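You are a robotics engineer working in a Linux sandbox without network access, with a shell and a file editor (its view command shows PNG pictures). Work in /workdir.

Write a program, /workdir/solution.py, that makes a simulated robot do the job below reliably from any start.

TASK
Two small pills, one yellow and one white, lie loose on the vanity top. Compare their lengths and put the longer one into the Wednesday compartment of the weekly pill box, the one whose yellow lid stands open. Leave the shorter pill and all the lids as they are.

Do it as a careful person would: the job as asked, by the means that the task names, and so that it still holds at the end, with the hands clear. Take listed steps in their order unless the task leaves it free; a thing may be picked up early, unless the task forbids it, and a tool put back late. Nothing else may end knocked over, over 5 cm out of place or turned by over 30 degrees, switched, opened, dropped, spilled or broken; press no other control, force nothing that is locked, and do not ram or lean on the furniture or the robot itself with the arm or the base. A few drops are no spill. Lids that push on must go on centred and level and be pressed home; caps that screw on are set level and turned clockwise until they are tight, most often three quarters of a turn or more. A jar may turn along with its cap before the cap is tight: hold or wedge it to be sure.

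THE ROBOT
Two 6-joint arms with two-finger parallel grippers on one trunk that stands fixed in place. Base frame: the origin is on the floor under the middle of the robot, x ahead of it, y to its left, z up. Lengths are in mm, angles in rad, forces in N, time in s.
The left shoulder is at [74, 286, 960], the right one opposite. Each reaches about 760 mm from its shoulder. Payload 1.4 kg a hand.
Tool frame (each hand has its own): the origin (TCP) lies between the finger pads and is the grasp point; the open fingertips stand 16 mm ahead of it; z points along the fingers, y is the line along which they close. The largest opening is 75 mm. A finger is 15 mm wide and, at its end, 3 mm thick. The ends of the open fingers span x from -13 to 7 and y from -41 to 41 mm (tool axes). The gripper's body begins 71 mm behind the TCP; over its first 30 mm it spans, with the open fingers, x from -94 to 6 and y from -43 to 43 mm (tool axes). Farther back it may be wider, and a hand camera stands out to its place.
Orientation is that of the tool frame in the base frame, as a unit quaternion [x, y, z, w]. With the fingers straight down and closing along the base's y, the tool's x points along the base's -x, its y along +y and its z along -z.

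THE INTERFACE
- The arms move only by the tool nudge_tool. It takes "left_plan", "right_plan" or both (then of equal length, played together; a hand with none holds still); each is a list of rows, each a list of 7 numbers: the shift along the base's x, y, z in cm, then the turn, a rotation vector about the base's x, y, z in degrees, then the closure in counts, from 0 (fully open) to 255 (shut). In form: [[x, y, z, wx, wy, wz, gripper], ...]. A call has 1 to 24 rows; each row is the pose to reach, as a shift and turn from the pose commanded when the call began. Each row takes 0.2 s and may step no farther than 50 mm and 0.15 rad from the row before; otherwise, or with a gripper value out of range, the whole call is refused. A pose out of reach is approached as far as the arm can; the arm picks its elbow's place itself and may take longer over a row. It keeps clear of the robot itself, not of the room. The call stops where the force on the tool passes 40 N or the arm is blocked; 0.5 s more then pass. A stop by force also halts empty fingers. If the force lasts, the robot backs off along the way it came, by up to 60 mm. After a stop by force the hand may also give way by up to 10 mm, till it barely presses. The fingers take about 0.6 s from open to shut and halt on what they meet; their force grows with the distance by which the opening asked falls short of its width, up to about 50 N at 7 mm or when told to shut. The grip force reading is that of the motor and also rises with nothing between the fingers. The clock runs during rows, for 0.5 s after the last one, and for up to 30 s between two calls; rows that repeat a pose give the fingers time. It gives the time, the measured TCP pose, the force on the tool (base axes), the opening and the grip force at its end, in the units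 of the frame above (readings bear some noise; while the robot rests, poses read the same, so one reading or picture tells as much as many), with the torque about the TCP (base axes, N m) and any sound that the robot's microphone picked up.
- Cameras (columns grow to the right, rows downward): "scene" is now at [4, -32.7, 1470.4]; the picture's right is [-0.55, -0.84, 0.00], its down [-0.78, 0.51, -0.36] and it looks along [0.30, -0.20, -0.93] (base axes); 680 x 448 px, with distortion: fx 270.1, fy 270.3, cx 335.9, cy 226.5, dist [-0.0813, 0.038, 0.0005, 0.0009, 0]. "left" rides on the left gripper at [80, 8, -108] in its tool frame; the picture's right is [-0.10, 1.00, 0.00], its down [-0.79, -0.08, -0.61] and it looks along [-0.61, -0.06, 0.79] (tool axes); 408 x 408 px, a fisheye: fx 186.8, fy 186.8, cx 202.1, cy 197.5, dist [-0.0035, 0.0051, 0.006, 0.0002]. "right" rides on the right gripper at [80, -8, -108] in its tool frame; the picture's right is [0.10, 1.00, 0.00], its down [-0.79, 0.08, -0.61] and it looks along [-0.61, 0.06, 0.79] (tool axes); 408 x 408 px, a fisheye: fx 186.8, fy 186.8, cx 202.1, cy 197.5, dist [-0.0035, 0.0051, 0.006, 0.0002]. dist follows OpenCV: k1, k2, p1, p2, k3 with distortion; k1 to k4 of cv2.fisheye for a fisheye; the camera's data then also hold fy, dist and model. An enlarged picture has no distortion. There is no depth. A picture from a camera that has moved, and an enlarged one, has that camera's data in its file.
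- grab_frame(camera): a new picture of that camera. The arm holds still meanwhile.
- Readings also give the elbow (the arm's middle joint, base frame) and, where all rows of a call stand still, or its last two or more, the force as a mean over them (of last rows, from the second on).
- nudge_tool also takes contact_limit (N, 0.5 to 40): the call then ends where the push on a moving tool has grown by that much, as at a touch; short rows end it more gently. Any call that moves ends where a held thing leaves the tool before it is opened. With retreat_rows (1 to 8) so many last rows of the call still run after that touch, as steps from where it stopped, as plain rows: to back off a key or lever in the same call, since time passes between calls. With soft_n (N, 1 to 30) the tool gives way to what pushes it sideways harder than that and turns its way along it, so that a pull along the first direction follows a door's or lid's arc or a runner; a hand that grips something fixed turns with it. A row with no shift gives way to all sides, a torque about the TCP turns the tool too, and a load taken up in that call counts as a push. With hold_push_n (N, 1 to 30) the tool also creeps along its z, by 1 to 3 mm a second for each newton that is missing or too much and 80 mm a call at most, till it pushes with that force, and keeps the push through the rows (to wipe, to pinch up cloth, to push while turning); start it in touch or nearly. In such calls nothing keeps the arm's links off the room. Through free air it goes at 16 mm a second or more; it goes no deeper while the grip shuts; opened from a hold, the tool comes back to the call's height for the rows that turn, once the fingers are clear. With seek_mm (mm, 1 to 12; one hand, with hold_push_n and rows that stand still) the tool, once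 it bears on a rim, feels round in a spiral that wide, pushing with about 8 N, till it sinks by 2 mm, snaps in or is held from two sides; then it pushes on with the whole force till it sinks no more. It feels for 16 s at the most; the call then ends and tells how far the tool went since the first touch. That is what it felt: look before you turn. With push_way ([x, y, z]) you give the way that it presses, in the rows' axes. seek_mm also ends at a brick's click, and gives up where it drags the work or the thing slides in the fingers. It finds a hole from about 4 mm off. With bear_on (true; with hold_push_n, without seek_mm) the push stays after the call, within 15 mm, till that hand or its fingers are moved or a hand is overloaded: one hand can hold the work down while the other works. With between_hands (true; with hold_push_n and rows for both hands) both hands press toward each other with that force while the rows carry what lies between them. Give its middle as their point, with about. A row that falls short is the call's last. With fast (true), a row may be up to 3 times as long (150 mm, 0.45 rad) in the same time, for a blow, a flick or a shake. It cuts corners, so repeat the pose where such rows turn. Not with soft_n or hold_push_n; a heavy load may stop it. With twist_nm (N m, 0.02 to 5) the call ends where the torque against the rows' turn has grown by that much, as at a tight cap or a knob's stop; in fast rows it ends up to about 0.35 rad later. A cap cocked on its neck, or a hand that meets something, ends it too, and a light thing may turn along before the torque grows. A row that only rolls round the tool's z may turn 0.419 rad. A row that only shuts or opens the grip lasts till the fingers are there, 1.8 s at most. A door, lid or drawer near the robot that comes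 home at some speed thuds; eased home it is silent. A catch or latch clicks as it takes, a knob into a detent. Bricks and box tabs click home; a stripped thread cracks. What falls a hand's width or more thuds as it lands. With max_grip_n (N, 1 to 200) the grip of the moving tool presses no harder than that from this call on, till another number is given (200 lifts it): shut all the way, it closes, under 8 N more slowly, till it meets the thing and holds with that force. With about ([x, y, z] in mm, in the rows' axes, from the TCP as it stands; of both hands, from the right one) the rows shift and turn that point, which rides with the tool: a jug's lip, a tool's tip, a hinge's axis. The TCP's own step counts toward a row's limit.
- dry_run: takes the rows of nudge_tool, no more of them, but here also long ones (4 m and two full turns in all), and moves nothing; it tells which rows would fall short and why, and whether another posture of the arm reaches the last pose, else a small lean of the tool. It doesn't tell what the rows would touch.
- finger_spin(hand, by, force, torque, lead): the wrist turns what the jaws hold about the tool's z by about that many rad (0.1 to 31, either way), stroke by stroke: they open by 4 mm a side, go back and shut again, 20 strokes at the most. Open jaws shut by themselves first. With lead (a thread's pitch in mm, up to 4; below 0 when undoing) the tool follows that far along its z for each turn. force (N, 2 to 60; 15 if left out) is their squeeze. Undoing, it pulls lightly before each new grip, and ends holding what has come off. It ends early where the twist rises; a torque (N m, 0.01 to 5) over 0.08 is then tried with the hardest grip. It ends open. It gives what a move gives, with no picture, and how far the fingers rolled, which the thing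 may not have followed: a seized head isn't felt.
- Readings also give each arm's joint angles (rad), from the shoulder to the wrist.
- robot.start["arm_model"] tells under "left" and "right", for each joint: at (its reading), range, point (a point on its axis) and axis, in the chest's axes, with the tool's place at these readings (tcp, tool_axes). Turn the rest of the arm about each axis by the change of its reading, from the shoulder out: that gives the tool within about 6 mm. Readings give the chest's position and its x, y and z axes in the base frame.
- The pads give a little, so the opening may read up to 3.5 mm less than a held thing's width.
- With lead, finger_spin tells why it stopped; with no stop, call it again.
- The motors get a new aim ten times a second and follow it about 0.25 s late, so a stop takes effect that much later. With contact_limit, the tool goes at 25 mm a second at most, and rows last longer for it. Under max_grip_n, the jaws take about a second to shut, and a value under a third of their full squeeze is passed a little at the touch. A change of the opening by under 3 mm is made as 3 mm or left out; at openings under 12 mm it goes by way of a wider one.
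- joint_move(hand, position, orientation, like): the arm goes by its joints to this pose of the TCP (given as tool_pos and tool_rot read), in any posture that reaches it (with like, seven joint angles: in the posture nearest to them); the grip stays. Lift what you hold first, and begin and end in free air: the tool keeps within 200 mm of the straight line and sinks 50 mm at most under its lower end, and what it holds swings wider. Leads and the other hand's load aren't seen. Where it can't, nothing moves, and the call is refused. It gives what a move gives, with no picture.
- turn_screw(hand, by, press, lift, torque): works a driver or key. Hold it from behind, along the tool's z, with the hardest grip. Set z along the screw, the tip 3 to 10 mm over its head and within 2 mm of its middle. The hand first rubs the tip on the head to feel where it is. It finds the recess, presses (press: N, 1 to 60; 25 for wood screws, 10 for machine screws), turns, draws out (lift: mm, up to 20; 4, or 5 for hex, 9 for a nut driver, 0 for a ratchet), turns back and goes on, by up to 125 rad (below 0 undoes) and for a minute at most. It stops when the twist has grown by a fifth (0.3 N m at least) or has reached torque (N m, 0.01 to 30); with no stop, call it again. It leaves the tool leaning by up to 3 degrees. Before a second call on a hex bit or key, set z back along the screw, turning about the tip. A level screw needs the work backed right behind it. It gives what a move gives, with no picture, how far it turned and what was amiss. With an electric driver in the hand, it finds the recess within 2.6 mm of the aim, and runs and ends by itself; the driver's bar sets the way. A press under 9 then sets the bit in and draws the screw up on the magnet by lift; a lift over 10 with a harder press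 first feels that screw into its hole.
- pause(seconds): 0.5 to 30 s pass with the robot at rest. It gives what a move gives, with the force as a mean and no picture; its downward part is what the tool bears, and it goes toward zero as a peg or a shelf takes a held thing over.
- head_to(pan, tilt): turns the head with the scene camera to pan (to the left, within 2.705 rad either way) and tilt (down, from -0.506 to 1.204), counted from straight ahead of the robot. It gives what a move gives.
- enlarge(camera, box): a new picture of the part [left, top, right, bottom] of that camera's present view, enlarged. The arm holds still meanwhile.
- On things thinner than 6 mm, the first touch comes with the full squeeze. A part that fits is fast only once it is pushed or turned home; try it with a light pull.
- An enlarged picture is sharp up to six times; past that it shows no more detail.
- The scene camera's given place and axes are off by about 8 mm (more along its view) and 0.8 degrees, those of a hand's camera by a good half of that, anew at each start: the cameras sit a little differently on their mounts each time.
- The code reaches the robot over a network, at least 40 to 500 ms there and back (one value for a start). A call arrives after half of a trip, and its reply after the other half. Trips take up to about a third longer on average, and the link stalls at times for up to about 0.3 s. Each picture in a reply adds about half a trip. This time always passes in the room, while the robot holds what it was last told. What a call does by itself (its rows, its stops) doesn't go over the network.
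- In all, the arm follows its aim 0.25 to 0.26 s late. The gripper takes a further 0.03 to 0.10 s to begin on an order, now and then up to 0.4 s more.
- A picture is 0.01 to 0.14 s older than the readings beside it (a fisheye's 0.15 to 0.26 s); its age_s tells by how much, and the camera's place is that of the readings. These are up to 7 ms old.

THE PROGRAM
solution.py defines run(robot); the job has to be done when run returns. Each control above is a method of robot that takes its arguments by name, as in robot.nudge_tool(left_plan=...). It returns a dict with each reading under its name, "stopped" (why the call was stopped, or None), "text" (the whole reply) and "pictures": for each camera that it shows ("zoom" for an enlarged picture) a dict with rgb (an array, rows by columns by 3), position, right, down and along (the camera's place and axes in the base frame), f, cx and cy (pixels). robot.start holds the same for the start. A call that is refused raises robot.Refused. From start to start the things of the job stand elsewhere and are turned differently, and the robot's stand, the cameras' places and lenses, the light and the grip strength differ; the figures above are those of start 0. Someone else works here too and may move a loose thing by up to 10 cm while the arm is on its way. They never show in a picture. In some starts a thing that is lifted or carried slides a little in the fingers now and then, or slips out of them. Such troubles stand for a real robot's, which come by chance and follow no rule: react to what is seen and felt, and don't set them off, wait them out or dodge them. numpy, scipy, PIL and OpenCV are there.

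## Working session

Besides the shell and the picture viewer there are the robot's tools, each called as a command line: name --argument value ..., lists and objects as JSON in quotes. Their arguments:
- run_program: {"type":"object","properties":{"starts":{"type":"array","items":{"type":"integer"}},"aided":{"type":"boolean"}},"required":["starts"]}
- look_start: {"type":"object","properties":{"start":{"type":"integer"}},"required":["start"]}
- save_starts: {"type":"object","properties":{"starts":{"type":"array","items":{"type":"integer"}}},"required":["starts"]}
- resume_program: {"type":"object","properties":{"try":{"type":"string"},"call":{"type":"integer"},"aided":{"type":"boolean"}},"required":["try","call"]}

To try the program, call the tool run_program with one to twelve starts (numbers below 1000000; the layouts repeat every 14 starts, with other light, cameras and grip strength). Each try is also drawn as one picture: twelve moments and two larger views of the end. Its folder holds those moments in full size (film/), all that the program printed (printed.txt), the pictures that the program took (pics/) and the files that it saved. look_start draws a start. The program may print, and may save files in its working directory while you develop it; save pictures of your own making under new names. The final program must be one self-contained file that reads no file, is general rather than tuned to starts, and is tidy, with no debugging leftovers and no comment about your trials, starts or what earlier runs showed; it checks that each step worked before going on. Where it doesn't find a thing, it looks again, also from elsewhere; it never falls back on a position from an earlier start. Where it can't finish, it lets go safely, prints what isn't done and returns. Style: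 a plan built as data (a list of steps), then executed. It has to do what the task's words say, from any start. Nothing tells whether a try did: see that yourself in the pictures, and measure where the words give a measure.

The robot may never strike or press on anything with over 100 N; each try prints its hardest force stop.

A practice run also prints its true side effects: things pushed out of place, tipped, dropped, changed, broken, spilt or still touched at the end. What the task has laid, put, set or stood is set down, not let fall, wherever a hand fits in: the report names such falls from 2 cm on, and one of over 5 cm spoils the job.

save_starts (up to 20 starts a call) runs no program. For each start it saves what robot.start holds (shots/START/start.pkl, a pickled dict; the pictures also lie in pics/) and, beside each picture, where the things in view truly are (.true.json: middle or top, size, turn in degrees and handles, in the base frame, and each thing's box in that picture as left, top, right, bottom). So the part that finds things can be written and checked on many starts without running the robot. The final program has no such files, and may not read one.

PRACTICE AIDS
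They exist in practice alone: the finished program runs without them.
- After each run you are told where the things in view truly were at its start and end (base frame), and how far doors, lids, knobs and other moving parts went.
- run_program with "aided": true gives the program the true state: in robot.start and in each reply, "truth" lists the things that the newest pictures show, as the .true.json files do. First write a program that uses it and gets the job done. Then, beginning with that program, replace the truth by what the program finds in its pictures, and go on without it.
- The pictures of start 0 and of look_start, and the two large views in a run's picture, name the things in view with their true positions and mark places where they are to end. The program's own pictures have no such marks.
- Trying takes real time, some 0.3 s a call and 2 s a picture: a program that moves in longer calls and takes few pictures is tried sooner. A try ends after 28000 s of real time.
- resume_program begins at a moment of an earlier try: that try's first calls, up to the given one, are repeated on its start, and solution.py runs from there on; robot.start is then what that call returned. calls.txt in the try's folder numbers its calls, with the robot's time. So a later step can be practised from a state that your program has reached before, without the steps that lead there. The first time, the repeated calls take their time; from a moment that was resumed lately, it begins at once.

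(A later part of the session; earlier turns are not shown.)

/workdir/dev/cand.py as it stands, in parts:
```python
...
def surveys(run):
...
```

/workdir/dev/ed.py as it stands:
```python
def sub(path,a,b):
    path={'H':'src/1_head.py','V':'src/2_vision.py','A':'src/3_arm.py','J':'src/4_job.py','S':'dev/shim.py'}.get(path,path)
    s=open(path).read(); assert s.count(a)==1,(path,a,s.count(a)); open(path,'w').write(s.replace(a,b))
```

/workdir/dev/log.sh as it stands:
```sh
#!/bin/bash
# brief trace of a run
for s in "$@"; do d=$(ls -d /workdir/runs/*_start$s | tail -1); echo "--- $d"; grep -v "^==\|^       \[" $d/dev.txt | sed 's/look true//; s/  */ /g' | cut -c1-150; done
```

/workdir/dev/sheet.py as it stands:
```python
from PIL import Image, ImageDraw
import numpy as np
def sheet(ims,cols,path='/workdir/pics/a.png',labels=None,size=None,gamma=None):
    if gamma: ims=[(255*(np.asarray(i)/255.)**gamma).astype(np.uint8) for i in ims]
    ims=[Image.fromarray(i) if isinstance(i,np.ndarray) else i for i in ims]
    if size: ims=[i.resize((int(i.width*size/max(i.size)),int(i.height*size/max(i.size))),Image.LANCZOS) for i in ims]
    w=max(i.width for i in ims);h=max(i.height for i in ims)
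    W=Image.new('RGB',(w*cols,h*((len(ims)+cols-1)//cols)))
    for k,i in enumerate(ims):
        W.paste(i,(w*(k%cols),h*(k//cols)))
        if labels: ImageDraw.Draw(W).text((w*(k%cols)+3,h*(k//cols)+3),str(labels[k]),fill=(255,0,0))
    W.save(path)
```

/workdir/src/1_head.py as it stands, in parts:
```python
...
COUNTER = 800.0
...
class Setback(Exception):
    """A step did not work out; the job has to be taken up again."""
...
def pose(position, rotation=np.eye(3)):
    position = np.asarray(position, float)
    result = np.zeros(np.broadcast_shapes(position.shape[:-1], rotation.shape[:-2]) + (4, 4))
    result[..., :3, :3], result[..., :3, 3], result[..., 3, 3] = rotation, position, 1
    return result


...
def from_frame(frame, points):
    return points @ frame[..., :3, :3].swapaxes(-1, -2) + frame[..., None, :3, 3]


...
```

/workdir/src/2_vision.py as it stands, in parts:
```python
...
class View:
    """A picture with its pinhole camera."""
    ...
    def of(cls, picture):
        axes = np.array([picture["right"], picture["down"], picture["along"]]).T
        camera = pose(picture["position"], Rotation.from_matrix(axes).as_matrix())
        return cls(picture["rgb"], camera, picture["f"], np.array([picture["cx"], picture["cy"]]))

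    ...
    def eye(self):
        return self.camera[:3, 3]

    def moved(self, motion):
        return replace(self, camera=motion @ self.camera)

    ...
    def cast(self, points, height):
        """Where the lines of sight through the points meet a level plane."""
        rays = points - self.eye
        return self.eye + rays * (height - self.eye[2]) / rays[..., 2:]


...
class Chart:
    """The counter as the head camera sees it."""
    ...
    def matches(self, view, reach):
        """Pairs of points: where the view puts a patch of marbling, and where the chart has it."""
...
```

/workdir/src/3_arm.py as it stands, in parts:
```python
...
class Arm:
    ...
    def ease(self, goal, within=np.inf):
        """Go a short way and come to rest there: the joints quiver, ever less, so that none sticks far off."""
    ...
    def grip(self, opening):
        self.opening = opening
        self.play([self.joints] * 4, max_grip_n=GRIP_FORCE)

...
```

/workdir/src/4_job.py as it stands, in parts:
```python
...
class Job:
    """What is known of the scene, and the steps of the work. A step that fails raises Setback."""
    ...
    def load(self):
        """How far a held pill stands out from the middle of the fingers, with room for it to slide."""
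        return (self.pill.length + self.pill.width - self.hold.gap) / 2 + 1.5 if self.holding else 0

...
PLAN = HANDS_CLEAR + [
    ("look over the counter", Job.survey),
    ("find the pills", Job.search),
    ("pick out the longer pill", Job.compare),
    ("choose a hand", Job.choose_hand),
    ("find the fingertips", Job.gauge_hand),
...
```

View /workdir/runs/022_start49/film.png

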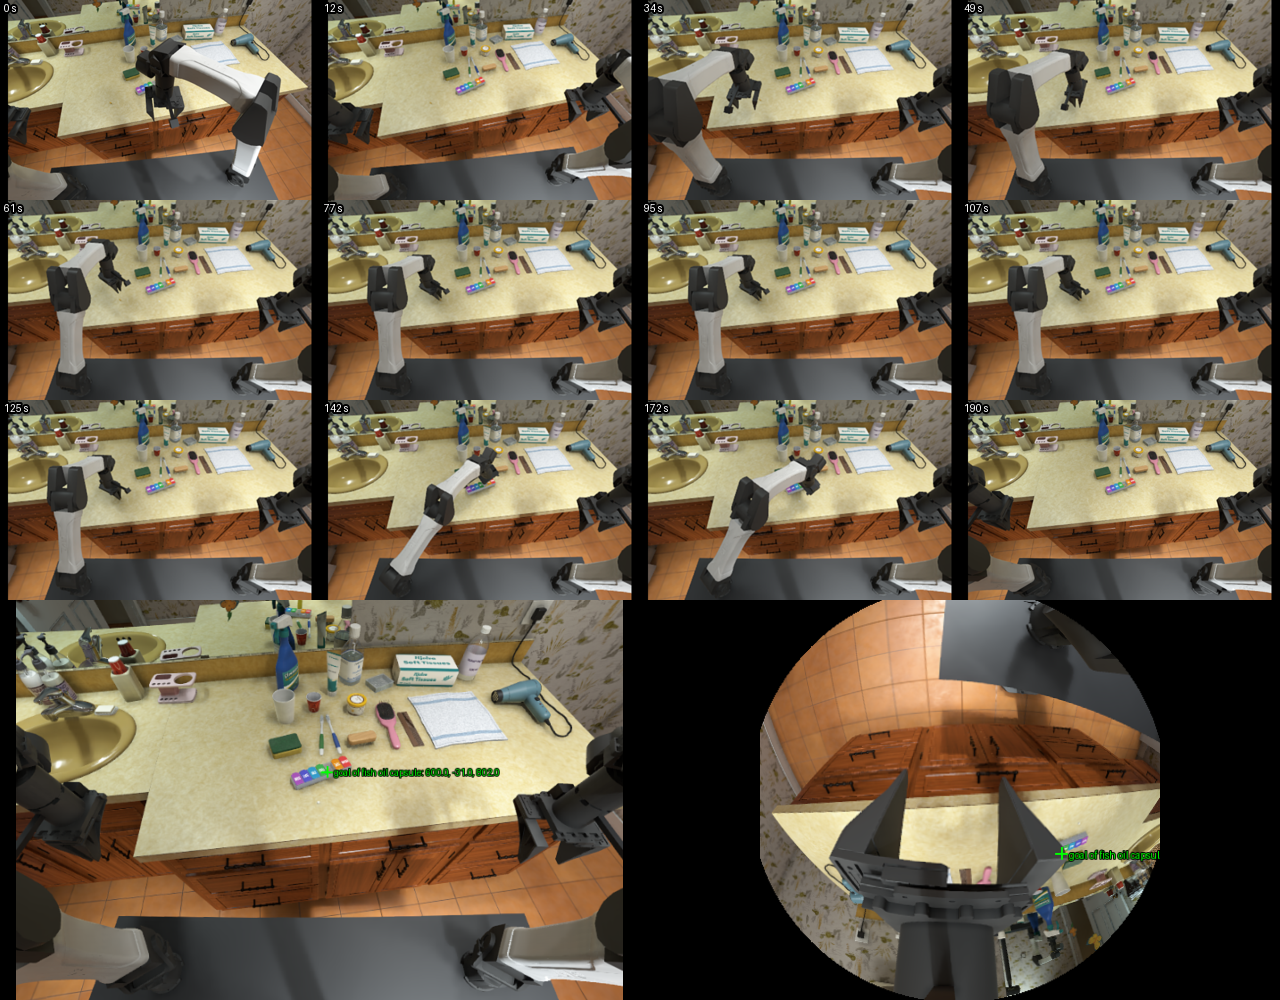

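run_program --starts '[45,46,47,50,51,52,53,56,57,58,59,60]'

```text
start 45: the program ran to its end; ended at 157 s after 64 calls; force stops 0; side effects: none; picture: runs/023_start45/film.png
truly, at the start (base frame, mm): Wednesday well top [536.0, -164.0, 802.0], turned -99.0 degrees; Sunday lid middle [520.0, -266.0, 824.0], turned to -0.0 degrees (shut 0.0, open 125.0); Saturday lid middle [523.0, -241.0, 824.0], turned to -0.0 degrees (shut 0.0, open 125.0); Friday lid middle [527.0, -215.0, 824.0], turned to -0.0 degrees (shut 0.0, open 125.0); Thursday lid middle [531.0, -189.0, 824.0], turned to -0.0 degrees (shut 0.0, open 125.0); pill box middle [532.0, -190.0, 811.0], turned -99.0 degrees; Tuesday lid middle [539.0, -138.0, 824.0], turned to -0.0 degrees (shut 0.0, open 125.0); Wednesday lid middle [568.0, -169.0, 842.0], turned to 120.0 degrees (shut 0.0, open 125.0); Monday lid middle [543.0, -112.0, 824.0], turned to -0.0 degrees (shut 0.0, open 125.0); nail brush middle [678.0, -304.0, 817.0], turned -85.0 degrees
truly, at the end (base frame, mm): fish oil capsule middle [535.0, -163.0, 807.0], turned -7.0 degrees; Wednesday well top [536.0, -164.0, 802.0], turned -99.0 degrees; Sunday lid middle [520.0, -266.0, 824.0], turned to -0.0 degrees (shut 0.0, open 125.0); Saturday lid middle [523.0, -241.0, 824.0], turned to -0.0 degrees (shut 0.0, open 125.0); Friday lid middle [527.0, -215.0, 824.0], turned to -0.0 degrees (shut 0.0, open 125.0); Thursday lid middle [531.0, -189.0, 824.0], turned to -0.0 degrees (shut 0.0, open 125.0); pill box middle [532.0, -189.0, 811.0], turned -99.0 degrees; vitamin tablet middle [466.0, -123.0, 802.0], turned -93.0 degrees; Wednesday lid middle [568.0, -169.0, 842.0], turned to 120.0 degrees (shut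 0.0, open 125.0); Tuesday lid middle [539.0, -138.0, 824.0], turned to -0.0 degrees (shut 0.0, open 125.0)
truly, parts that move: Sunday lid turns from 0 (shut) to 125 (open) degrees: -0 at the start, -0 to -0 on the way, -0 at the end; Saturday lid turns from 0 (shut) to 125 (open) degrees: -0 at the start, -0 to -0 on the way, -0 at the end; Friday lid turns from 0 (shut) to 125 (open) degrees: -0 at the start, -0 to -0 on the way, -0 at the end; Thursday lid turns from 0 (shut) to 125 (open) degrees: -0 at the start, -0 to -0 on the way, -0 at the end; Tuesday lid turns from 0 (shut) to 125 (open) degrees: -0 at the start, -0 to -0 on the way, -0 at the end; Wednesday lid turns from 0 (shut) to 125 (open) degrees: 120 at the start, 120 to 120 on the way, 120 at the end; Monday lid turns from 0 (shut) to 125 (open) degrees: -0 at the start, -0 to -0 on the way, -0 at the end; dental drawer slides from 0 (shut) to 380 (open) mm: 0 at the start, 0 to 0 on the way, 0 at the end
the white pill is 8 mm long, the yellow pill is 15 mm long
done: the yellow pill is in the Wednesday well

start 46: the program ran to its end; ended at 215 s after 77 calls; force stops 0; side effects: none; picture: runs/023_start46/film.png
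truly, at the start (base frame, mm): Wednesday well top [450.0, -106.0, 802.0], turned 78.0 degrees; Monday lid middle [440.0, -157.0, 824.0], turned to -0.0 degrees (shut 0.0, open 125.0); Tuesday lid middle [445.0, -132.0, 824.0], turned to -0.0 degrees (shut 0.0, open 125.0); Wednesday lid middle [418.0, -99.0, 842.0], turned to 120.0 degrees (shut 0.0, open 125.0); nail brush middle [581.0, -380.0, 817.0], turned -89.0 degrees; Thursday lid middle [456.0, -81.0, 824.0], turned to -0.0 degrees (shut 0.0, open 125.0); pill box middle [455.0, -81.0, 811.0], turned 78.0 degrees; Friday lid middle [462.0, -56.0, 824.0], turned to -0.0 degrees (shut 0.0, open 125.0); toothbrush middle [641.0, -302.0, 808.0], turned -2.0 degrees; Saturday lid middle [467.0, -30.0, 824.0], turned to -0.0 degrees (shut 0.0, open 125.0); Sunday lid middle [473.0, -5.0, 824.0], turned to -0.0 degrees (shut 0.0, open 125.0); toothbrush middle [645.0, -262.0, 808.0], turned -15.0 degrees; sponge middle [610.0, -132.0, 816.0]; dental drawer middle [469.0, -458.0, 650.0], slid to 0.0 (shut 0.0, open 380.0); comb middle [609.0, -570.0, 802.0], turned -4.0 degrees; hairbrush middle [637.0, -502.0, 820.0], turned -9.0 degrees
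truly, at the end (base frame, mm): fish oil capsule middle [445.0, -103.0, 807.0], turned 167.0 degrees; Wednesday well top [450.0, -105.0, 802.0], turned 78.0 degrees; vitamin tablet middle [382.0, -186.0, 802.0], turned -97.0 degrees; Monday lid middle [440.0, -156.0, 824.0], turned to -0.0 degrees (shut 0.0, open 125.0); Tuesday lid middle [445.0, -131.0, 824.0], turned to -0.0 degrees (shut 0.0, open 125.0); Wednesday lid middle [418.0, -99.0, 842.0], turned to 120.0 degrees (shut 0.0, open 125.0); nail brush middle [581.0, -380.0, 817.0], turned -89.0 degrees; dental drawer middle [469.0, -458.0, 650.0], slid to 0.0 (shut 0.0, open 380.0); Thursday lid middle [456.0, -80.0, 824.0], turned to -0.0 degrees (shut 0.0, open 125.0); pill box middle [455.0, -80.0, 811.0], turned 78.0 degrees
truly, parts that move: Monday lid turns from 0 (shut) to 125 (open) degrees: -0 at the start, -0 to -0 on the way, -0 at the end; Tuesday lid turns from 0 (shut) to 125 (open) degrees: -0 at the start, -0 to -0 on the way, -0 at the end; Wednesday lid turns from 0 (shut) to 125 (open) degrees: 120 at the start, 120 to 120 on the way, 120 at the end; Thursday lid turns from 0 (shut) to 125 (open) degrees: -0 at the start, -0 to -0 on the way, -0 at the end; Friday lid turns from 0 (shut) to 125 (open) degrees: -0 at the start, -0 to -0 on the way, -0 at the end; Saturday lid turns from 0 (shut) to 125 (open) degrees: -0 at the start, -0 to -0 on the way, -0 at the end; Sunday lid turns from 0 (shut) to 125 (open) degrees: -0 at the start, -0 to -0 on the way, -0 at the end; dental drawer slides from 0 (shut) to 380 (open) mm: 0 at the start, 0 to 0 on the way, 0 at the end
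the white pill is 9 mm long, the yellow pill is 16 mm long
could not see that it is there: the right hand cannot tell where it is over the counter
done: the yellow pill is in the Wednesday well

start 47: the program ran to its end; ended at 169 s after 72 calls; force stops 0; side effects: none; picture: runs/023_start47/film.png
truly, at the start (base frame, mm): Wednesday well top [490.0, -5.0, 802.0], turned 1.0 degrees; Monday lid middle [438.0, -7.0, 824.0], turned to -0.0 degrees (shut 0.0, open 125.0); Wednesday lid middle [489.0, 28.0, 842.0], turned to 120.0 degrees (shut 0.0, open 125.0); Tuesday lid middle [464.0, -6.0, 824.0], turned to -0.0 degrees (shut 0.0, open 125.0); Thursday lid middle [516.0, -5.0, 824.0], turned to -0.0 degrees (shut 0.0, open 125.0); pill box middle [516.0, -4.0, 811.0], turned 1.0 degrees; Friday lid middle [542.0, -4.0, 824.0], turned to -0.0 degrees (shut 0.0, open 125.0); Saturday lid middle [568.0, -4.0, 824.0], turned to -0.0 degrees (shut 0.0, open 125.0); Sunday lid middle [594.0, -3.0, 824.0], turned to -0.0 degrees (shut 0.0, open 125.0); grooming drawer middle [576.0, 106.0, 650.0], slid to 0.0 (shut 0.0, open 380.0)
truly, at the end (base frame, mm): fish oil capsule middle [482.0, -13.0, 807.0], turned -85.0 degrees; Wednesday well top [489.0, -5.0, 802.0], turned 1.0 degrees; vitamin tablet middle [463.0, -127.0, 802.0], turned -88.0 degrees
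truly, parts that move: Monday lid turns from 0 (shut) to 125 (open) degrees: -0 at the start, -0 to -0 on the way, -0 at the end; Wednesday lid turns from 0 (shut) to 125 (open) degrees: 120 at the start, 120 to 120 on the way, 120 at the end; Tuesday lid turns from 0 (shut) to 125 (open) degrees: -0 at the start, -0 to -0 on the way, -0 at the end; Thursday lid turns from 0 (shut) to 125 (open) degrees: -0 at the start, -0 to -0 on the way, -0 at the end; Friday lid turns from 0 (shut) to 125 (open) degrees: -0 at the start, -0 to -0 on the way, -0 at the end; Saturday lid turns from 0 (shut) to 125 (open) degrees: -0 at the start, -0 to -0 on the way, -0 at the end; Sunday lid turns from 0 (shut) to 125 (open) degrees: -0 at the start, -0 to -0 on the way, -0 at the end; grooming drawer slides from 0 (shut) to 380 (open) mm: 0 at the start, 0 to 0 on the way, 0 at the end
the white pill is 8 mm long, the yellow pill is 16 mm long
done: the yellow pill is in the Wednesday well

start 50: the program ran to its end; ended at 145 s after 58 calls; force stops 0; side effects: none; picture: runs/023_start50/film.png
truly, at the start (base frame, mm): Wednesday well top [485.0, -89.0, 802.0], turned -98.0 degrees; Sunday lid middle [469.0, -192.0, 824.0], turned to -0.0 degrees (shut 0.0, open 125.0); Saturday lid middle [473.0, -166.0, 824.0], turned to -0.0 degrees (shut 0.0, open 125.0); Friday lid middle [476.0, -140.0, 824.0], turned to -0.0 degrees (shut 0.0, open 125.0); Thursday lid middle [480.0, -115.0, 824.0], turned to -0.0 degrees (shut 0.0, open 125.0); pill box middle [481.0, -115.0, 811.0], turned -98.0 degrees; Tuesday lid middle [487.0, -63.0, 824.0], turned to -0.0 degrees (shut 0.0, open 125.0); Wednesday lid middle [517.0, -94.0, 842.0], turned to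 120.0 degrees (shut 0.0, open 125.0); Monday lid middle [491.0, -37.0, 824.0], turned to -0.0 degrees (shut 0.0, open 125.0); nail brush middle [640.0, -253.0, 817.0], turned -79.0 degrees; sponge middle [626.0, -3.0, 816.0]; toothbrush middle [685.0, -165.0, 808.0], turned 8.0 degrees; toothbrush middle [683.0, -125.0, 808.0], turned -5.0 degrees; grooming drawer middle [516.0, 141.0, 650.0], slid to 0.0 (shut 0.0, open 380.0)
truly, at the end (base frame, mm): fish oil capsule middle [480.0, -88.0, 807.0], turned -9.0 degrees; Wednesday well top [485.0, -89.0, 802.0], turned -98.0 degrees; Sunday lid middle [469.0, -192.0, 824.0], turned to -0.0 degrees (shut 0.0, open 125.0); Saturday lid middle [473.0, -166.0, 824.0], turned to -0.0 degrees (shut 0.0, open 125.0); Friday lid middle [476.0, -140.0, 824.0], turned to -0.0 degrees (shut 0.0, open 125.0); vitamin tablet middle [411.0, -96.0, 802.0], turned -87.0 degrees; Thursday lid middle [480.0, -115.0, 824.0], turned to -0.0 degrees (shut 0.0, open 125.0); pill box middle [481.0, -115.0, 811.0], turned -98.0 degrees
truly, parts that move: Sunday lid turns from 0 (shut) to 125 (open) degrees: -0 at the start, -0 to -0 on the way, -0 at the end; Saturday lid turns from 0 (shut) to 125 (open) degrees: -0 at the start, -0 to -0 on the way, -0 at the end; Friday lid turns from 0 (shut) to 125 (open) degrees: -0 at the start, -0 to -0 on the way, -0 at the end; Thursday lid turns from 0 (shut) to 125 (open) degrees: -0 at the start, -0 to -0 on the way, -0 at the end; Tuesday lid turns from 0 (shut) to 125 (open) degrees: -0 at the start, -0 to -0 on the way, -0 at the end; Wednesday lid turns from 0 (shut) to 125 (open) degrees: 120 at the start, 120 to 120 on the way, 120 at the end; Monday lid turns from 0 (shut) to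 125 (open) degrees: -0 at the start, -0 to -0 on the way, -0 at the end; grooming drawer slides from 0 (shut) to 380 (open) mm: 0 at the start, 0 to 0 on the way, 0 at the end
the white pill is 9 mm long, the yellow pill is 15 mm long
done: the yellow pill is in the Wednesday well

start 51: the program ran to its end; ended at 189 s after 71 calls; force stops 0; side effects: none; picture: runs/023_start51/film.png
truly, at the start (base frame, mm): Wednesday well top [499.0, 6.0, 802.0], turned 176.0 degrees; Sunday lid middle [395.0, 13.0, 824.0], turned to -0.0 degrees (shut 0.0, open 125.0); Saturday lid middle [421.0, 12.0, 824.0], turned to -0.0 degrees (shut 0.0, open 125.0); Friday lid middle [447.0, 10.0, 824.0], turned to -0.0 degrees (shut 0.0, open 125.0); Thursday lid middle [473.0, 8.0, 824.0], turned to -0.0 degrees (shut 0.0, open 125.0); pill box middle [473.0, 7.0, 811.0], turned 176.0 degrees; Wednesday lid middle [496.0, -27.0, 842.0], turned to 120.0 degrees (shut 0.0, open 125.0); Tuesday lid middle [525.0, 5.0, 824.0], turned to -0.0 degrees (shut 0.0, open 125.0); Monday lid middle [550.0, 3.0, 824.0], turned to -0.0 degrees (shut 0.0, open 125.0); sponge middle [666.0, -24.0, 816.0]; grooming drawer middle [559.0, 122.0, 650.0], slid to 0.0 (shut 0.0, open 380.0); nail brush middle [674.0, -274.0, 817.0], turned -80.0 degrees
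truly, at the end (base frame, mm): fish oil capsule middle [500.0, 6.0, 807.0], turned 176.0 degrees; Wednesday well top [499.0, 6.0, 802.0], turned 176.0 degrees; vitamin tablet middle [449.0, -111.0, 802.0], turned -88.0 degrees
truly, parts that move: Sunday lid turns from 0 (shut) to 125 (open) degrees: -0 at the start, -0 to -0 on the way, -0 at the end; Saturday lid turns from 0 (shut) to 125 (open) degrees: -0 at the start, -0 to -0 on the way, -0 at the end; Friday lid turns from 0 (shut) to 125 (open) degrees: -0 at the start, -0 to -0 on the way, -0 at the end; Thursday lid turns from 0 (shut) to 125 (open) degrees: -0 at the start, -0 to -0 on the way, -0 at the end; Wednesday lid turns from 0 (shut) to 125 (open) degrees: 120 at the start, 120 to 120 on the way, 120 at the end; Tuesday lid turns from 0 (shut) to 125 (open) degrees: -0 at the start, -0 to -0 on the way, -0 at the end; Monday lid turns from 0 (shut) to 125 (open) degrees: -0 at the start, -0 to -0 on the way, -0 at the end; grooming drawer slides from 0 (shut) to 380 (open) mm: 0 at the start, 0 to 0 on the way, 0 at the end
the white pill is 9 mm long, the yellow pill is 15 mm long
done: the yellow pill is in the Wednesday well

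start 52: the program ran to its end; ended at 179 s after 71 calls; force stops 0; side effects: none; picture: runs/023_start52/film.png
truly, at the start (base frame, mm): Wednesday well top [412.0, -50.0, 802.0], turned 179.0 degrees; Sunday lid middle [308.0, -46.0, 824.0], turned to -0.0 degrees (shut 0.0, open 125.0); Saturday lid middle [334.0, -47.0, 824.0], turned to -0.0 degrees (shut 0.0, open 125.0); Friday lid middle [360.0, -48.0, 824.0], turned to -0.0 degrees (shut 0.0, open 125.0); Wednesday lid middle [411.0, -82.0, 842.0], turned to 120.0 degrees (shut 0.0, open 125.0); Thursday lid middle [386.0, -48.0, 824.0], turned to -0.0 degrees (shut 0.0, open 125.0); pill box middle [386.0, -49.0, 811.0], turned 179.0 degrees; Tuesday lid middle [438.0, -50.0, 824.0], turned to -0.0 degrees (shut 0.0, open 125.0); Monday lid middle [464.0, -50.0, 824.0], turned to -0.0 degrees (shut 0.0, open 125.0); nail brush middle [604.0, -283.0, 817.0], turned -86.0 degrees; toothbrush middle [661.0, -202.0, 808.0], turned 1.0 degrees; toothbrush middle [663.0, -162.0, 808.0], turned -12.0 degrees; sponge middle [623.0, -34.0, 816.0]; dental drawer middle [496.0, -365.0, 650.0], slid to 0.0 (shut 0.0, open 380.0)
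truly, at the end (base frame, mm): fish oil capsule middle [410.0, -45.0, 807.0], turned -92.0 degrees; Wednesday well top [411.0, -50.0, 802.0], turned 179.0 degrees; vitamin tablet middle [398.0, -97.0, 802.0], turned -94.0 degrees; Wednesday lid middle [410.0, -82.0, 842.0], turned to 120.0 degrees (shut 0.0, open 125.0); Sunday lid middle [307.0, -47.0, 824.0], turned to -0.0 degrees (shut 0.0, open 125.0); Saturday lid middle [333.0, -47.0, 824.0], turned to -0.0 degrees (shut 0.0, open 125.0); Friday lid middle [359.0, -48.0, 824.0], turned to -0.0 degrees (shut 0.0, open 125.0); nail brush middle [604.0, -283.0, 817.0], turned -86.0 degrees; Thursday lid middle [385.0, -48.0, 824.0], turned to -0.0 degrees (shut 0.0, open 125.0); dental drawer middle [496.0, -365.0, 650.0], slid to 0.0 (shut 0.0, open 380.0); pill box middle [385.0, -49.0, 811.0], turned 179.0 degrees
truly, parts that move: Sunday lid turns from 0 (shut) to 125 (open) degrees: -0 at the start, -0 to -0 on the way, -0 at the end; Saturday lid turns from 0 (shut) to 125 (open) degrees: -0 at the start, -0 to -0 on the way, -0 at the end; Friday lid turns from 0 (shut) to 125 (open) degrees: -0 at the start, -0 to -0 on the way, -0 at the end; Wednesday lid turns from 0 (shut) to 125 (open) degrees: 120 at the start, 120 to 120 on the way, 120 at the end; Thursday lid turns from 0 (shut) to 125 (open) degrees: -0 at the start, -0 to -0 on the way, -0 at the end; Tuesday lid turns from 0 (shut) to 125 (open) degrees: -0 at the start, -0 to -0 on the way, -0 at the end; Monday lid turns from 0 (shut) to 125 (open) degrees: -0 at the start, -0 to -0 on the way, -0 at the end; dental drawer slides from 0 (shut) to 380 (open) mm: 0 at the start, 0 to 0 on the way, 0 at the end
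the white pill is 8 mm long, the yellow pill is 15 mm long
done: the yellow pill is in the Wednesday well

start 53: the program ran to its end; ended at 136 s after 56 calls; force stops 0; side effects: none; picture: runs/023_start53/film.png
truly, at the start (base frame, mm): Wednesday well top [498.0, -131.0, 802.0], turned 105.0 degrees; Wednesday lid middle [466.0, -139.0, 842.0], turned to 120.0 degrees (shut 0.0, open 125.0); Monday lid middle [512.0, -181.0, 824.0], turned to -0.0 degrees (shut 0.0, open 125.0); Tuesday lid middle [505.0, -156.0, 824.0], turned to -0.0 degrees (shut 0.0, open 125.0); Thursday lid middle [492.0, -106.0, 824.0], turned to -0.0 degrees (shut 0.0, open 125.0); pill box middle [491.0, -106.0, 811.0], turned 105.0 degrees; Friday lid middle [485.0, -81.0, 824.0], turned to -0.0 degrees (shut 0.0, open 125.0); Saturday lid middle [479.0, -55.0, 824.0], turned to -0.0 degrees (shut 0.0, open 125.0); Sunday lid middle [472.0, -30.0, 824.0], turned to -0.0 degrees (shut 0.0, open 125.0); nail brush middle [610.0, -345.0, 817.0], turned -88.0 degrees; toothbrush middle [668.0, -265.0, 808.0], turned -1.0 degrees; toothbrush middle [673.0, -226.0, 808.0], turned -14.0 degrees; sponge middle [636.0, -96.0, 816.0]; dental drawer middle [499.0, -423.0, 650.0], slid to 0.0 (shut 0.0, open 380.0)
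truly, at the end (base frame, mm): fish oil capsule middle [497.0, -132.0, 807.0], turned 18.0 degrees; Wednesday well top [498.0, -132.0, 802.0], turned 105.0 degrees; vitamin tablet middle [409.0, -153.0, 802.0], turned -96.0 degrees; Wednesday lid middle [466.0, -140.0, 842.0], turned to 120.0 degrees (shut 0.0, open 125.0); Monday lid middle [512.0, -182.0, 824.0], turned to 0.0 degrees (shut 0.0, open 125.0); Tuesday lid middle [505.0, -156.0, 824.0], turned to 0.0 degrees (shut 0.0, open 125.0); nail brush middle [610.0, -345.0, 817.0], turned -88.0 degrees; dental drawer middle [499.0, -423.0, 650.0], slid to 0.0 (shut 0.0, open 380.0); Thursday lid middle [492.0, -106.0, 824.0], turned to 0.0 degrees (shut 0.0, open 125.0); pill box middle [491.0, -106.0, 811.0], turned 105.0 degrees; Friday lid middle [485.0, -81.0, 824.0], turned to 0.0 degrees (shut 0.0, open 125.0)
truly, parts that move: Wednesday lid turns from 0 (shut) to 125 (open) degrees: 120 at the start, 120 to 120 on the way, 120 at the end; Monday lid turns from 0 (shut) to 125 (open) degrees: -0 at the start, -0 to -0 on the way, 0 at the end; Tuesday lid turns from 0 (shut) to 125 (open) degrees: -0 at the start, -0 to -0 on the way, 0 at the end; Thursday lid turns from 0 (shut) to 125 (open) degrees: -0 at the start, -0 to -0 on the way, 0 at the end; Friday lid turns from 0 (shut) to 125 (open) degrees: -0 at the start, -0 to -0 on the way, 0 at the end; Saturday lid turns from 0 (shut) to 125 (open) degrees: -0 at the start, -0 to -0 on the way, 0 at the end; Sunday lid turns from 0 (shut) to 125 (open) degrees: -0 at the start, -0 to -0 on the way, 0 at the end; dental drawer slides from 0 (shut) to 380 (open) mm: 0 at the start, 0 to 0 on the way, 0 at the end
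the yellow pill is 15 mm long, the white pill is 8 mm long
done: the yellow pill is in the Wednesday well

start 56: the program ran to its end; ended at 136 s after 62 calls; force stops 0; side effects: none; picture: runs/023_start56/film.png
truly, at the start (base frame, mm): Wednesday well top [461.0, -40.0, 802.0], turned -46.0 degrees; Saturday lid middle [515.0, -97.0, 824.0], turned to -0.0 degrees (shut 0.0, open 125.0); Friday lid middle [497.0, -78.0, 824.0], turned to -0.0 degrees (shut 0.0, open 125.0); Sunday lid middle [533.0, -116.0, 824.0], turned to -0.0 degrees (shut 0.0, open 125.0); Thursday lid middle [479.0, -60.0, 824.0], turned to -0.0 degrees (shut 0.0, open 125.0); pill box middle [479.0, -59.0, 811.0], turned -46.0 degrees; Tuesday lid middle [442.0, -22.0, 824.0], turned to -0.0 degrees (shut 0.0, open 125.0); Monday lid middle [424.0, -4.0, 824.0], turned to -0.0 degrees (shut 0.0, open 125.0); Wednesday lid middle [485.0, -18.0, 842.0], turned to 120.0 degrees (shut 0.0, open 125.0); nail brush middle [672.0, -361.0, 817.0], turned -86.0 degrees
truly, at the end (base frame, mm): fish oil capsule middle [461.0, -41.0, 807.0], turned 44.0 degrees; Wednesday well top [461.0, -40.0, 802.0], turned -46.0 degrees; vitamin tablet middle [464.0, -177.0, 802.0], turned -94.0 degrees
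truly, parts that move: Saturday lid turns from 0 (shut) to 125 (open) degrees: -0 at the start, -0 to -0 on the way, -0 at the end; Friday lid turns from 0 (shut) to 125 (open) degrees: -0 at the start, -0 to -0 on the way, -0 at the end; Sunday lid turns from 0 (shut) to 125 (open) degrees: -0 at the start, -0 to -0 on the way, -0 at the end; Thursday lid turns from 0 (shut) to 125 (open) degrees: -0 at the start, -0 to -0 on the way, -0 at the end; Tuesday lid turns from 0 (shut) to 125 (open) degrees: -0 at the start, -0 to -0 on the way, -0 at the end; Monday lid turns from 0 (shut) to 125 (open) degrees: -0 at the start, -0 to -0 on the way, -0 at the end; Wednesday lid turns from 0 (shut) to 125 (open) degrees: 120 at the start, 120 to 120 on the way, 120 at the end; dental drawer slides from 0 (shut) to 380 (open) mm: 0 at the start, 0 to 0 on the way, 0 at the end
the white pill is 8 mm long, the yellow pill is 15 mm long
done: the yellow pill is in the Wednesday well

start 57: the program ran to its end; ended at 148 s after 61 calls; force stops 0; side effects: none; picture: runs/023_start57/film.png
truly, at the start (base frame, mm): Wednesday well top [438.0, -4.0, 802.0], turned 33.0 degrees; Wednesday lid middle [420.0, 24.0, 842.0], turned to 120.0 degrees (shut 0.0, open 125.0); Monday lid middle [395.0, -33.0, 824.0], turned to -0.0 degrees (shut 0.0, open 125.0); Tuesday lid middle [417.0, -19.0, 824.0], turned to -0.0 degrees (shut 0.0, open 125.0); Thursday lid middle [460.0, 10.0, 824.0], turned to -0.0 degrees (shut 0.0, open 125.0); pill box middle [460.0, 10.0, 811.0], turned 33.0 degrees; Friday lid middle [482.0, 24.0, 824.0], turned to -0.0 degrees (shut 0.0, open 125.0); Saturday lid middle [504.0, 38.0, 824.0], turned to -0.0 degrees (shut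 0.0, open 125.0); Sunday lid middle [526.0, 52.0, 824.0], turned to -0.0 degrees (shut 0.0, open 125.0)
truly, at the end (base frame, mm): fish oil capsule middle [433.0, -3.0, 807.0], turned 122.0 degrees; Wednesday well top [437.0, -4.0, 802.0], turned 33.0 degrees; vitamin tablet middle [455.0, -81.0, 802.0], turned -86.0 degrees; Monday lid middle [394.0, -33.0, 824.0], turned to -0.0 degrees (shut 0.0, open 125.0)
truly, parts that move: Wednesday lid turns from 0 (shut) to 125 (open) degrees: 120 at the start, 120 to 120 on the way, 120 at the end; Monday lid turns from 0 (shut) to 125 (open) degrees: -0 at the start, -0 to -0 on the way, -0 at the end; Tuesday lid turns from 0 (shut) to 125 (open) degrees: -0 at the start, -0 to -0 on the way, -0 at the end; Thursday lid turns from 0 (shut) to 125 (open) degrees: -0 at the start, -0 to -0 on the way, -0 at the end; Friday lid turns from 0 (shut) to 125 (open) degrees: -0 at the start, -0 to -0 on the way, -0 at the end; Saturday lid turns from 0 (shut) to 125 (open) degrees: -0 at the start, -0 to -0 on the way, -0 at the end; Sunday lid turns from 0 (shut) to 125 (open) degrees: -0 at the start, -0 to -0 on the way, -0 at the end; dental drawer slides from 0 (shut) to 380 (open) mm: 0 at the start, 0 to 0 on the way, 0 at the end
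the white pill is 8 mm long, the yellow pill is 15 mm long
done: the yellow pill is in the Wednesday well

start 58: the program ran to its end; ended at 144 s after 60 calls; force stops 0; side effects: none; picture: runs/023_start58/film.png
truly, at the start (base frame, mm): Wednesday well top [441.0, -31.0, 802.0], turned 0.0 degrees; Monday lid middle [389.0, -32.0, 824.0], turned to -0.0 degrees (shut 0.0, open 125.0); Wednesday lid middle [441.0, 2.0, 842.0], turned to 120.0 degrees (shut 0.0, open 125.0); Tuesday lid middle [415.0, -32.0, 824.0], turned to -0.0 degrees (shut 0.0, open 125.0); Thursday lid middle [467.0, -31.0, 824.0], turned to -0.0 degrees (shut 0.0, open 125.0); pill box middle [467.0, -30.0, 811.0], turned 0.0 degrees; Friday lid middle [493.0, -31.0, 824.0], turned to -0.0 degrees (shut 0.0, open 125.0); Saturday lid middle [519.0, -31.0, 824.0], turned to -0.0 degrees (shut 0.0, open 125.0); Sunday lid middle [545.0, -31.0, 824.0], turned to -0.0 degrees (shut 0.0, open 125.0); nail brush middle [617.0, -303.0, 817.0], turned -86.0 degrees; sponge middle [636.0, -53.0, 816.0]; toothbrush middle [673.0, -222.0, 808.0], turned 1.0 degrees; toothbrush middle [676.0, -182.0, 808.0], turned -12.0 degrees
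truly, at the end (base frame, mm): fish oil capsule middle [441.0, -29.0, 807.0], turned 91.0 degrees; Wednesday well top [441.0, -31.0, 802.0], turned 0.0 degrees; vitamin tablet middle [410.0, -116.0, 802.0], turned -94.0 degrees
truly, parts that move: Monday lid turns from 0 (shut) to 125 (open) degrees: -0 at the start, -0 to -0 on the way, -0 at the end; Wednesday lid turns from 0 (shut) to 125 (open) degrees: 120 at the start, 120 to 120 on the way, 120 at the end; Tuesday lid turns from 0 (shut) to 125 (open) degrees: -0 at the start, -0 to -0 on the way, -0 at the end; Thursday lid turns from 0 (shut) to 125 (open) degrees: -0 at the start, -0 to -0 on the way, -0 at the end; Friday lid turns from 0 (shut) to 125 (open) degrees: -0 at the start, -0 to -0 on the way, -0 at the end; Saturday lid turns from 0 (shut) to 125 (open) degrees: -0 at the start, -0 to -0 on the way, -0 at the end; Sunday lid turns from 0 (shut) to 125 (open) degrees: -0 at the start, -0 to -0 on the way, -0 at the end; dental drawer slides from 0 (shut) to 380 (open) mm: 0 at the start, 0 to 0 on the way, 0 at the end
the white pill is 8 mm long, the yellow pill is 15 mm long
done: the yellow pill is in the Wednesday well

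start 59: the program ran to its end; ended at 153 s after 64 calls; force stops 0; side effects: none; picture: runs/023_start59/film.png
truly, at the start (base frame, mm): Wednesday well top [536.0, -164.0, 802.0], turned -99.0 degrees; Sunday lid middle [520.0, -266.0, 824.0], turned to -0.0 degrees (shut 0.0, open 125.0); Saturday lid middle [523.0, -241.0, 824.0], turned to -0.0 degrees (shut 0.0, open 125.0); Friday lid middle [527.0, -215.0, 824.0], turned to -0.0 degrees (shut 0.0, open 125.0); Thursday lid middle [531.0, -189.0, 824.0], turned to -0.0 degrees (shut 0.0, open 125.0); pill box middle [532.0, -190.0, 811.0], turned -99.0 degrees; Tuesday lid middle [539.0, -138.0, 824.0], turned to -0.0 degrees (shut 0.0, open 125.0); Wednesday lid middle [568.0, -169.0, 842.0], turned to 120.0 degrees (shut 0.0, open 125.0); Monday lid middle [543.0, -112.0, 824.0], turned to -0.0 degrees (shut 0.0, open 125.0); nail brush middle [678.0, -304.0, 817.0], turned -85.0 degrees
truly, at the end (base frame, mm): fish oil capsule middle [534.0, -166.0, 807.0], turned 2.0 degrees; Wednesday well top [536.0, -164.0, 802.0], turned -99.0 degrees; Sunday lid middle [520.0, -266.0, 824.0], turned to -0.0 degrees (shut 0.0, open 125.0); Saturday lid middle [523.0, -241.0, 824.0], turned to -0.0 degrees (shut 0.0, open 125.0); Friday lid middle [527.0, -215.0, 824.0], turned to -0.0 degrees (shut 0.0, open 125.0); Thursday lid middle [531.0, -189.0, 824.0], turned to -0.0 degrees (shut 0.0, open 125.0); pill box middle [532.0, -190.0, 811.0], turned -99.0 degrees; vitamin tablet middle [466.0, -123.0, 802.0], turned -93.0 degrees
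truly, parts that move: Sunday lid turns from 0 (shut) to 125 (open) degrees: -0 at the start, -0 to -0 on the way, -0 at the end; Saturday lid turns from 0 (shut) to 125 (open) degrees: -0 at the start, -0 to -0 on the way, -0 at the end; Friday lid turns from 0 (shut) to 125 (open) degrees: -0 at the start, -0 to -0 on the way, -0 at the end; Thursday lid turns from 0 (shut) to 125 (open) degrees: -0 at the start, -0 to -0 on the way, -0 at the end; Tuesday lid turns from 0 (shut) to 125 (open) degrees: -0 at the start, -0 to -0 on the way, -0 at the end; Wednesday lid turns from 0 (shut) to 125 (open) degrees: 120 at the start, 120 to 120 on the way, 120 at the end; Monday lid turns from 0 (shut) to 125 (open) degrees: -0 at the start, -0 to -0 on the way, -0 at the end; dental drawer slides from 0 (shut) to 380 (open) mm: 0 at the start, 0 to 0 on the way, 0 at the end
the white pill is 8 mm long, the yellow pill is 15 mm long
done: the yellow pill is in the Wednesday well

start 60: the program ran to its end; ended at 150 s after 56 calls; force stops 0; side effects: none; picture: runs/023_start60/film.png
truly, at the start (base frame, mm): Wednesday well top [450.0, -106.0, 802.0], turned 78.0 degrees; Wednesday lid middle [418.0, -99.0, 842.0], turned to 120.0 degrees (shut 0.0, open 125.0); Sunday lid middle [473.0, -5.0, 824.0], turned to -0.0 degrees (shut 0.0, open 125.0); Saturday lid middle [467.0, -30.0, 824.0], turned to -0.0 degrees (shut 0.0, open 125.0); Monday lid middle [440.0, -157.0, 824.0], turned to -0.0 degrees (shut 0.0, open 125.0); Friday lid middle [462.0, -56.0, 824.0], turned to -0.0 degrees (shut 0.0, open 125.0); Thursday lid middle [456.0, -81.0, 824.0], turned to -0.0 degrees (shut 0.0, open 125.0); Tuesday lid middle [445.0, -132.0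, 824.0], turned to -0.0 degrees (shut 0.0, open 125.0); pill box middle [455.0, -81.0, 811.0], turned 78.0 degrees; nail brush middle [581.0, -380.0, 817.0], turned -89.0 degrees; toothbrush middle [641.0, -302.0, 808.0], turned -2.0 degrees; toothbrush middle [645.0, -262.0, 808.0], turned -15.0 degrees; sponge middle [610.0, -132.0, 816.0]; dental drawer middle [469.0, -458.0, 650.0], slid to 0.0 (shut 0.0, open 380.0); grooming drawer middle [527.0, 29.0, 650.0], slid to 0.0 (shut 0.0, open 380.0)
truly, at the end (base frame, mm): fish oil capsule middle [446.0, -113.0, 807.0], turned 165.0 degrees; Wednesday well top [450.0, -106.0, 802.0], turned 78.0 degrees; vitamin tablet middle [382.0, -186.0, 802.0], turned -97.0 degrees; Monday lid middle [440.0, -157.0, 824.0], turned to -0.0 degrees (shut 0.0, open 125.0); nail brush middle [581.0, -380.0, 817.0], turned -89.0 degrees; Tuesday lid middle [445.0, -132.0, 824.0], turned to -0.0 degrees (shut 0.0, open 125.0); Wednesday lid middle [418.0, -99.0, 842.0], turned to 120.0 degrees (shut 0.0, open 125.0); dental drawer middle [469.0, -458.0, 650.0], slid to 0.0 (shut 0.0, open 380.0)
truly, parts that move: Wednesday lid turns from 0 (shut) to 125 (open) degrees: 120 at the start, 120 to 120 on the way, 120 at the end; Sunday lid turns from 0 (shut) to 125 (open) degrees: -0 at the start, -0 to -0 on the way, -0 at the end; Saturday lid turns from 0 (shut) to 125 (open) degrees: -0 at the start, -0 to -0 on the way, -0 at the end; Monday lid turns from 0 (shut) to 125 (open) degrees: -0 at the start, -0 to -0 on the way, -0 at the end; Friday lid turns from 0 (shut) to 125 (open) degrees: -0 at the start, -0 to -0 on the way, -0 at the end; Thursday lid turns from 0 (shut) to 125 (open) degrees: -0 at the start,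 -0 to -0 on the way, -0 at the end; Tuesday lid turns from 0 (shut) to 125 (open) degrees: -0 at the start, -0 to -0 on the way, -0 at the end; dental drawer slides from 0 (shut) to 380 (open) mm: 0 at the start, 0 to 0 on the way, 0 at the end
the white pill is 8 mm long, the yellow pill is 15 mm long
done: the yellow pill is in the Wednesday well
```

```bash
cd /workdir; dev/log.sh 46 | tail -14; for s in 45 47 50 51 52 53 56 57 58 59 60; do grep -h "SETBACK\|!#" runs/023_start$s/dev.txt; done; cat dev/pics.py; grep -n "enlarge" runs/023_start46/calls.txt | tail -12 | cut -c1-120
```

```text
 #33 grip 15.9 -> 14.9 0.0
 #34 [ 334.6 -207.9 831.7] miss [ 0.4 -0.1 0.3] 0.5 vs [ 0.6 -0.4 -31.7] gap 14.9 box [ 463.2 -124.6] 78.7
 #36 [ 335.6 -208.2 813.3] miss [-0.2 -0.3 -0.1] 0.3 vs [ 0.1 -0.2 -13.3] gap 14.9 box [ 462.8 -124.5] 78.2
 right hold [ 335.9 -208.1 800. ] [152.7 0. 0. ] in box [74.6 0. 0. ] gap 7.9 open 15.9 score 15.1
 #38 [ 337.2 -208.1 800.8] miss [ 0.1 -0.3 0.6] 0.3 vs [-1.1 0.6 -0.8] gap 14.9 box -
 #39 grip 0.0 -> 6.3 8.9
 #47 [ 458.2 -125.9 837.1] miss [-0.8 -0.7 -1.9] 0.6 vs [ 1.3 -1.1 -25.6] gap 6.3 box [ 463.2 -126. ] 78.5
 #49 [ 459.1 -124.7 832.1] miss [-0.1 -0. -0. ] 0.2 vs [ 0.8 0.4 -20.6] gap 6.3 box [ 463.3 -126. ] 78.5
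 right hold [ 459.9 -125.3 811.5] [168.5 0. 0. ] in box [90. 0. 0.] gap 6.3 open 10.3 score 1.3
 #51 [ 459.4 -124. 811.4] miss [-0.9 0.7 0.3] 0.1 vs [0.8 1.2 0.1] gap 6.3 box [ 463.2 -125.9] 78.5
 #52 grip 10.3 -> 10.5 0.0
 SETBACK the right hand cannot tell where it is over the counter
 box [ 466.7 -124.7] 78.4 ['w [ 400.2 -205.7 803. ] h55 8.3x7.6'] head [ 10.6 -3.3 -16. ]
 #75 [ 475.4 -157.5 911.8] miss [ 4.1 -0.4 3.5] 0.9 vs [-100.9 108.9 -111.8] gap 10.5 box [ 466.8 -124.4] 78.2
import sys,pickle,glob; sys.path.insert(0,'dev')
from sheet import *
run=sorted(glob.glob(f'runs/*_start{sys.argv[1]}'))[-1] if sys.argv[1].isdigit() else sys.argv[1]
log=[e for e in pickle.load(open(run+'/log.pkl','rb')) if e[0] not in('placed','survey')]
want=[int(a) for a in sys.argv[2:]] or [i for i,e in enumerate(log) if e[0]=='enlarge' and e[1]['camera']!='scene']
ims=[list(log[i][2]['pictures'].values())[0]['rgb'] for i in want]
sheet(ims,min(len(ims),4 if len(ims)<=8 else 5),labels=want,size=408 if len(ims)<=8 else 320)
47:47 120.7 s enlarge
49:49 126.4 s enlarge
51:51 132.6 s enlarge
59:59 153.9 s enlarge
60:60 156.7 s enlarge
65:65 172.5 s enlarge
66:66 173.0 s enlarge
67:67 173.5 s enlarge
68:68 174.1 s enlarge
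69:69 174.6 s enlarge
70:70 175.2 s enlarge
75:75 201.4 s enlarge
```

```bash
cd /workdir; python dev/pics.py 46 59 60 75
```

```text
(no output)
```

View /workdir/pics/a.png

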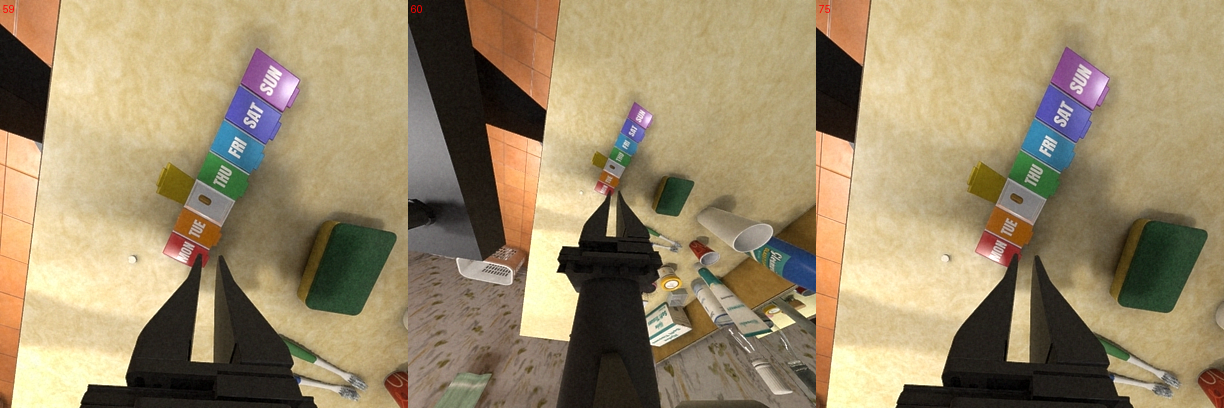

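```bash
cd /workdir; cat > dev/t_loc.py <<'EOF'
import sys; sys.path.insert(0,'dev')
from cand import *
run=sorted(glob.glob(f'runs/*_start{sys.argv[1]}'))[-1]; n=int(sys.argv[2])
log=pickle.load(open(run+'/log.pkl','rb'))
calls=[];last=None;k=-1
for e in log:
    if e[0]=='placed':
        if k<n: last=(e[2]['camera'],View.of(calls[-1][2]['pictures']['zoom']).camera)
    elif e[0]!='survey': calls.append(e); k+=1
views,box=next(surveys(run)); chart=Chart(views)
v=View.of(calls[n][2]['pictures']['zoom']); v=v.moved(last[0]@np.linalg.inv(last[1]))
for doubt in (20,65):
  view=v
  for reach in (doubt,5,2.5):
    seen,charted=chart.matches(view,reach); print(reach,len(seen))
    if len(seen)<4: break
    flat=[p[:,:2].astype(np.float32) for p in (seen,charted)]
    agree=cv2.estimateAffine2D(*flat,ransacReprojThreshold=min(reach/2,4))[1].ravel()>0
    def motion(c): return pose(view.eye+c[:3],Rotation.from_rotvec(c[3:]/100).as_matrix())@pose(-view.eye)
    def misfit(c):
        m=motion(c); return np.r_[(view.moved(m).cast(from_frame(m,seen[agree]),COUNTER)-charted[agree])[:,:2].ravel(),0.02*c]
    fit=least_squares(misfit,np.zeros(6),loss='soft_l1',f_scale=0.3); view=view.moved(motion(fit.x))
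    print('  agree',agree.sum(),fit.x,'median %.2f'%np.median(abs(fit.fun)))
EOF
python dev/t_loc.py 46 59; python dev/t_loc.py 46 60
```

```text
20 162
  agree 140 [-10.2  -5.2  -1.6   3.8   1.3  -0.2] median 0.40
5 156
  agree 151 [-1.6  0.9  0.3 -0.3 -0.6  0.2] median 0.48
2.5 157
  agree 148 [-0.9  0.5 -0.1 -0.2 -0.3 -0.1] median 0.46
65 162
  agree 122 [-10.9  -4.3  -1.5   3.6   1.1  -0. ] median 0.36
5 159
  agree 156 [-1.9  0.7  0.2 -0.3 -0.7  0. ] median 0.47
2.5 158
  agree 155 [-1.2  0.7 -0.  -0.3 -0.4  0. ] median 0.47
20 166
  agree 139 [-9.9 -4.8 -1.5  3.6  1.2 -0.2] median 0.48
5 160
  agree 149 [-0.2 -0.6  0.1  0.2  0.   0.1] median 0.49
2.5 150
  agree 103 [-0.9  0.4  0.  -0.1 -0.3  0.2] median 0.40
65 169
  agree 115 [-10.4  -3.9  -1.8   3.3   1.   -0.2] median 0.51
5 160
  agree 159 [-1.9 -0.1  0.4  0.  -0.6  0.1] median 0.57
2.5 155
  agree 135 [ 2.  -1.9  0.   0.7  0.8 -0. ] median 0.46
```

```bash
cd /workdir; python - <<'EOF'
import sys; sys.path.insert(0,'dev')
from ed import sub
sub('V','return view if np.median(abs(fit.fun)) < 0.4 else None','return view if np.median(abs(fit.fun)) < 0.25 + (view.eye[2] - COUNTER) / 600 else None')
EOF
cat > dev/faults.py <<'EOF'
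# fault injection (development only)
_F={'n':0}
def _once(k):
    if _F.get(k): return False
    _F[k]=1; return True
_sv,_ca=Job.survey,Job.carry
def survey(s):
    _sv(s)
    if 'blind' in FAULT and _once('blind'): s.pills={}
    if 'blindlater' in FAULT and s.longer: s.pills.pop(s.longer,None)
def carry(s):
    if 'boxoff' in FAULT and _once('boxoff'): s.box=pose([-50,60,0])@s.box
    _ca(s)
    if 'relay' in FAULT and _once('relay'): raise Setback('INJECTED relay')
    if 'lid' in FAULT and _once('lid'):
        a=s.arm; a.ease(pose(s.box[:3,0]*LIDX+[0,0,2])@a.pose); a.grip(14); s.holding=False; raise Setback('INJECTED drop on lids')
for _v in (PLAN,):
    _v[:]=[(n,{'survey':survey,'carry':carry}.get(f.__name__,f)) for n,f in _v]
EOF
cat > dev/build.sh <<'EOF'
#!/bin/bash
cd /workdir; cat src/1_head.py src/2_vision.py src/3_arm.py src/4_job.py > solution.py
if [ -n "$1" ] && [ "$1" != final ]; then echo "FAULT='$1'.split(','); LIDX=${2:-26}" >> solution.py; cat dev/faults.py >> solution.py; fi
[ "$1" = final ] || cat dev/shim.py >> solution.py
python -m py_compile solution.py && wc -l solution.py
EOF
wc -l src/*; dev/build.sh blind,relay
```

```text
   73 src/1_head.py
  390 src/2_vision.py
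  331 src/3_arm.py
  336 src/4_job.py
 1130 total
1209 solution.py
```

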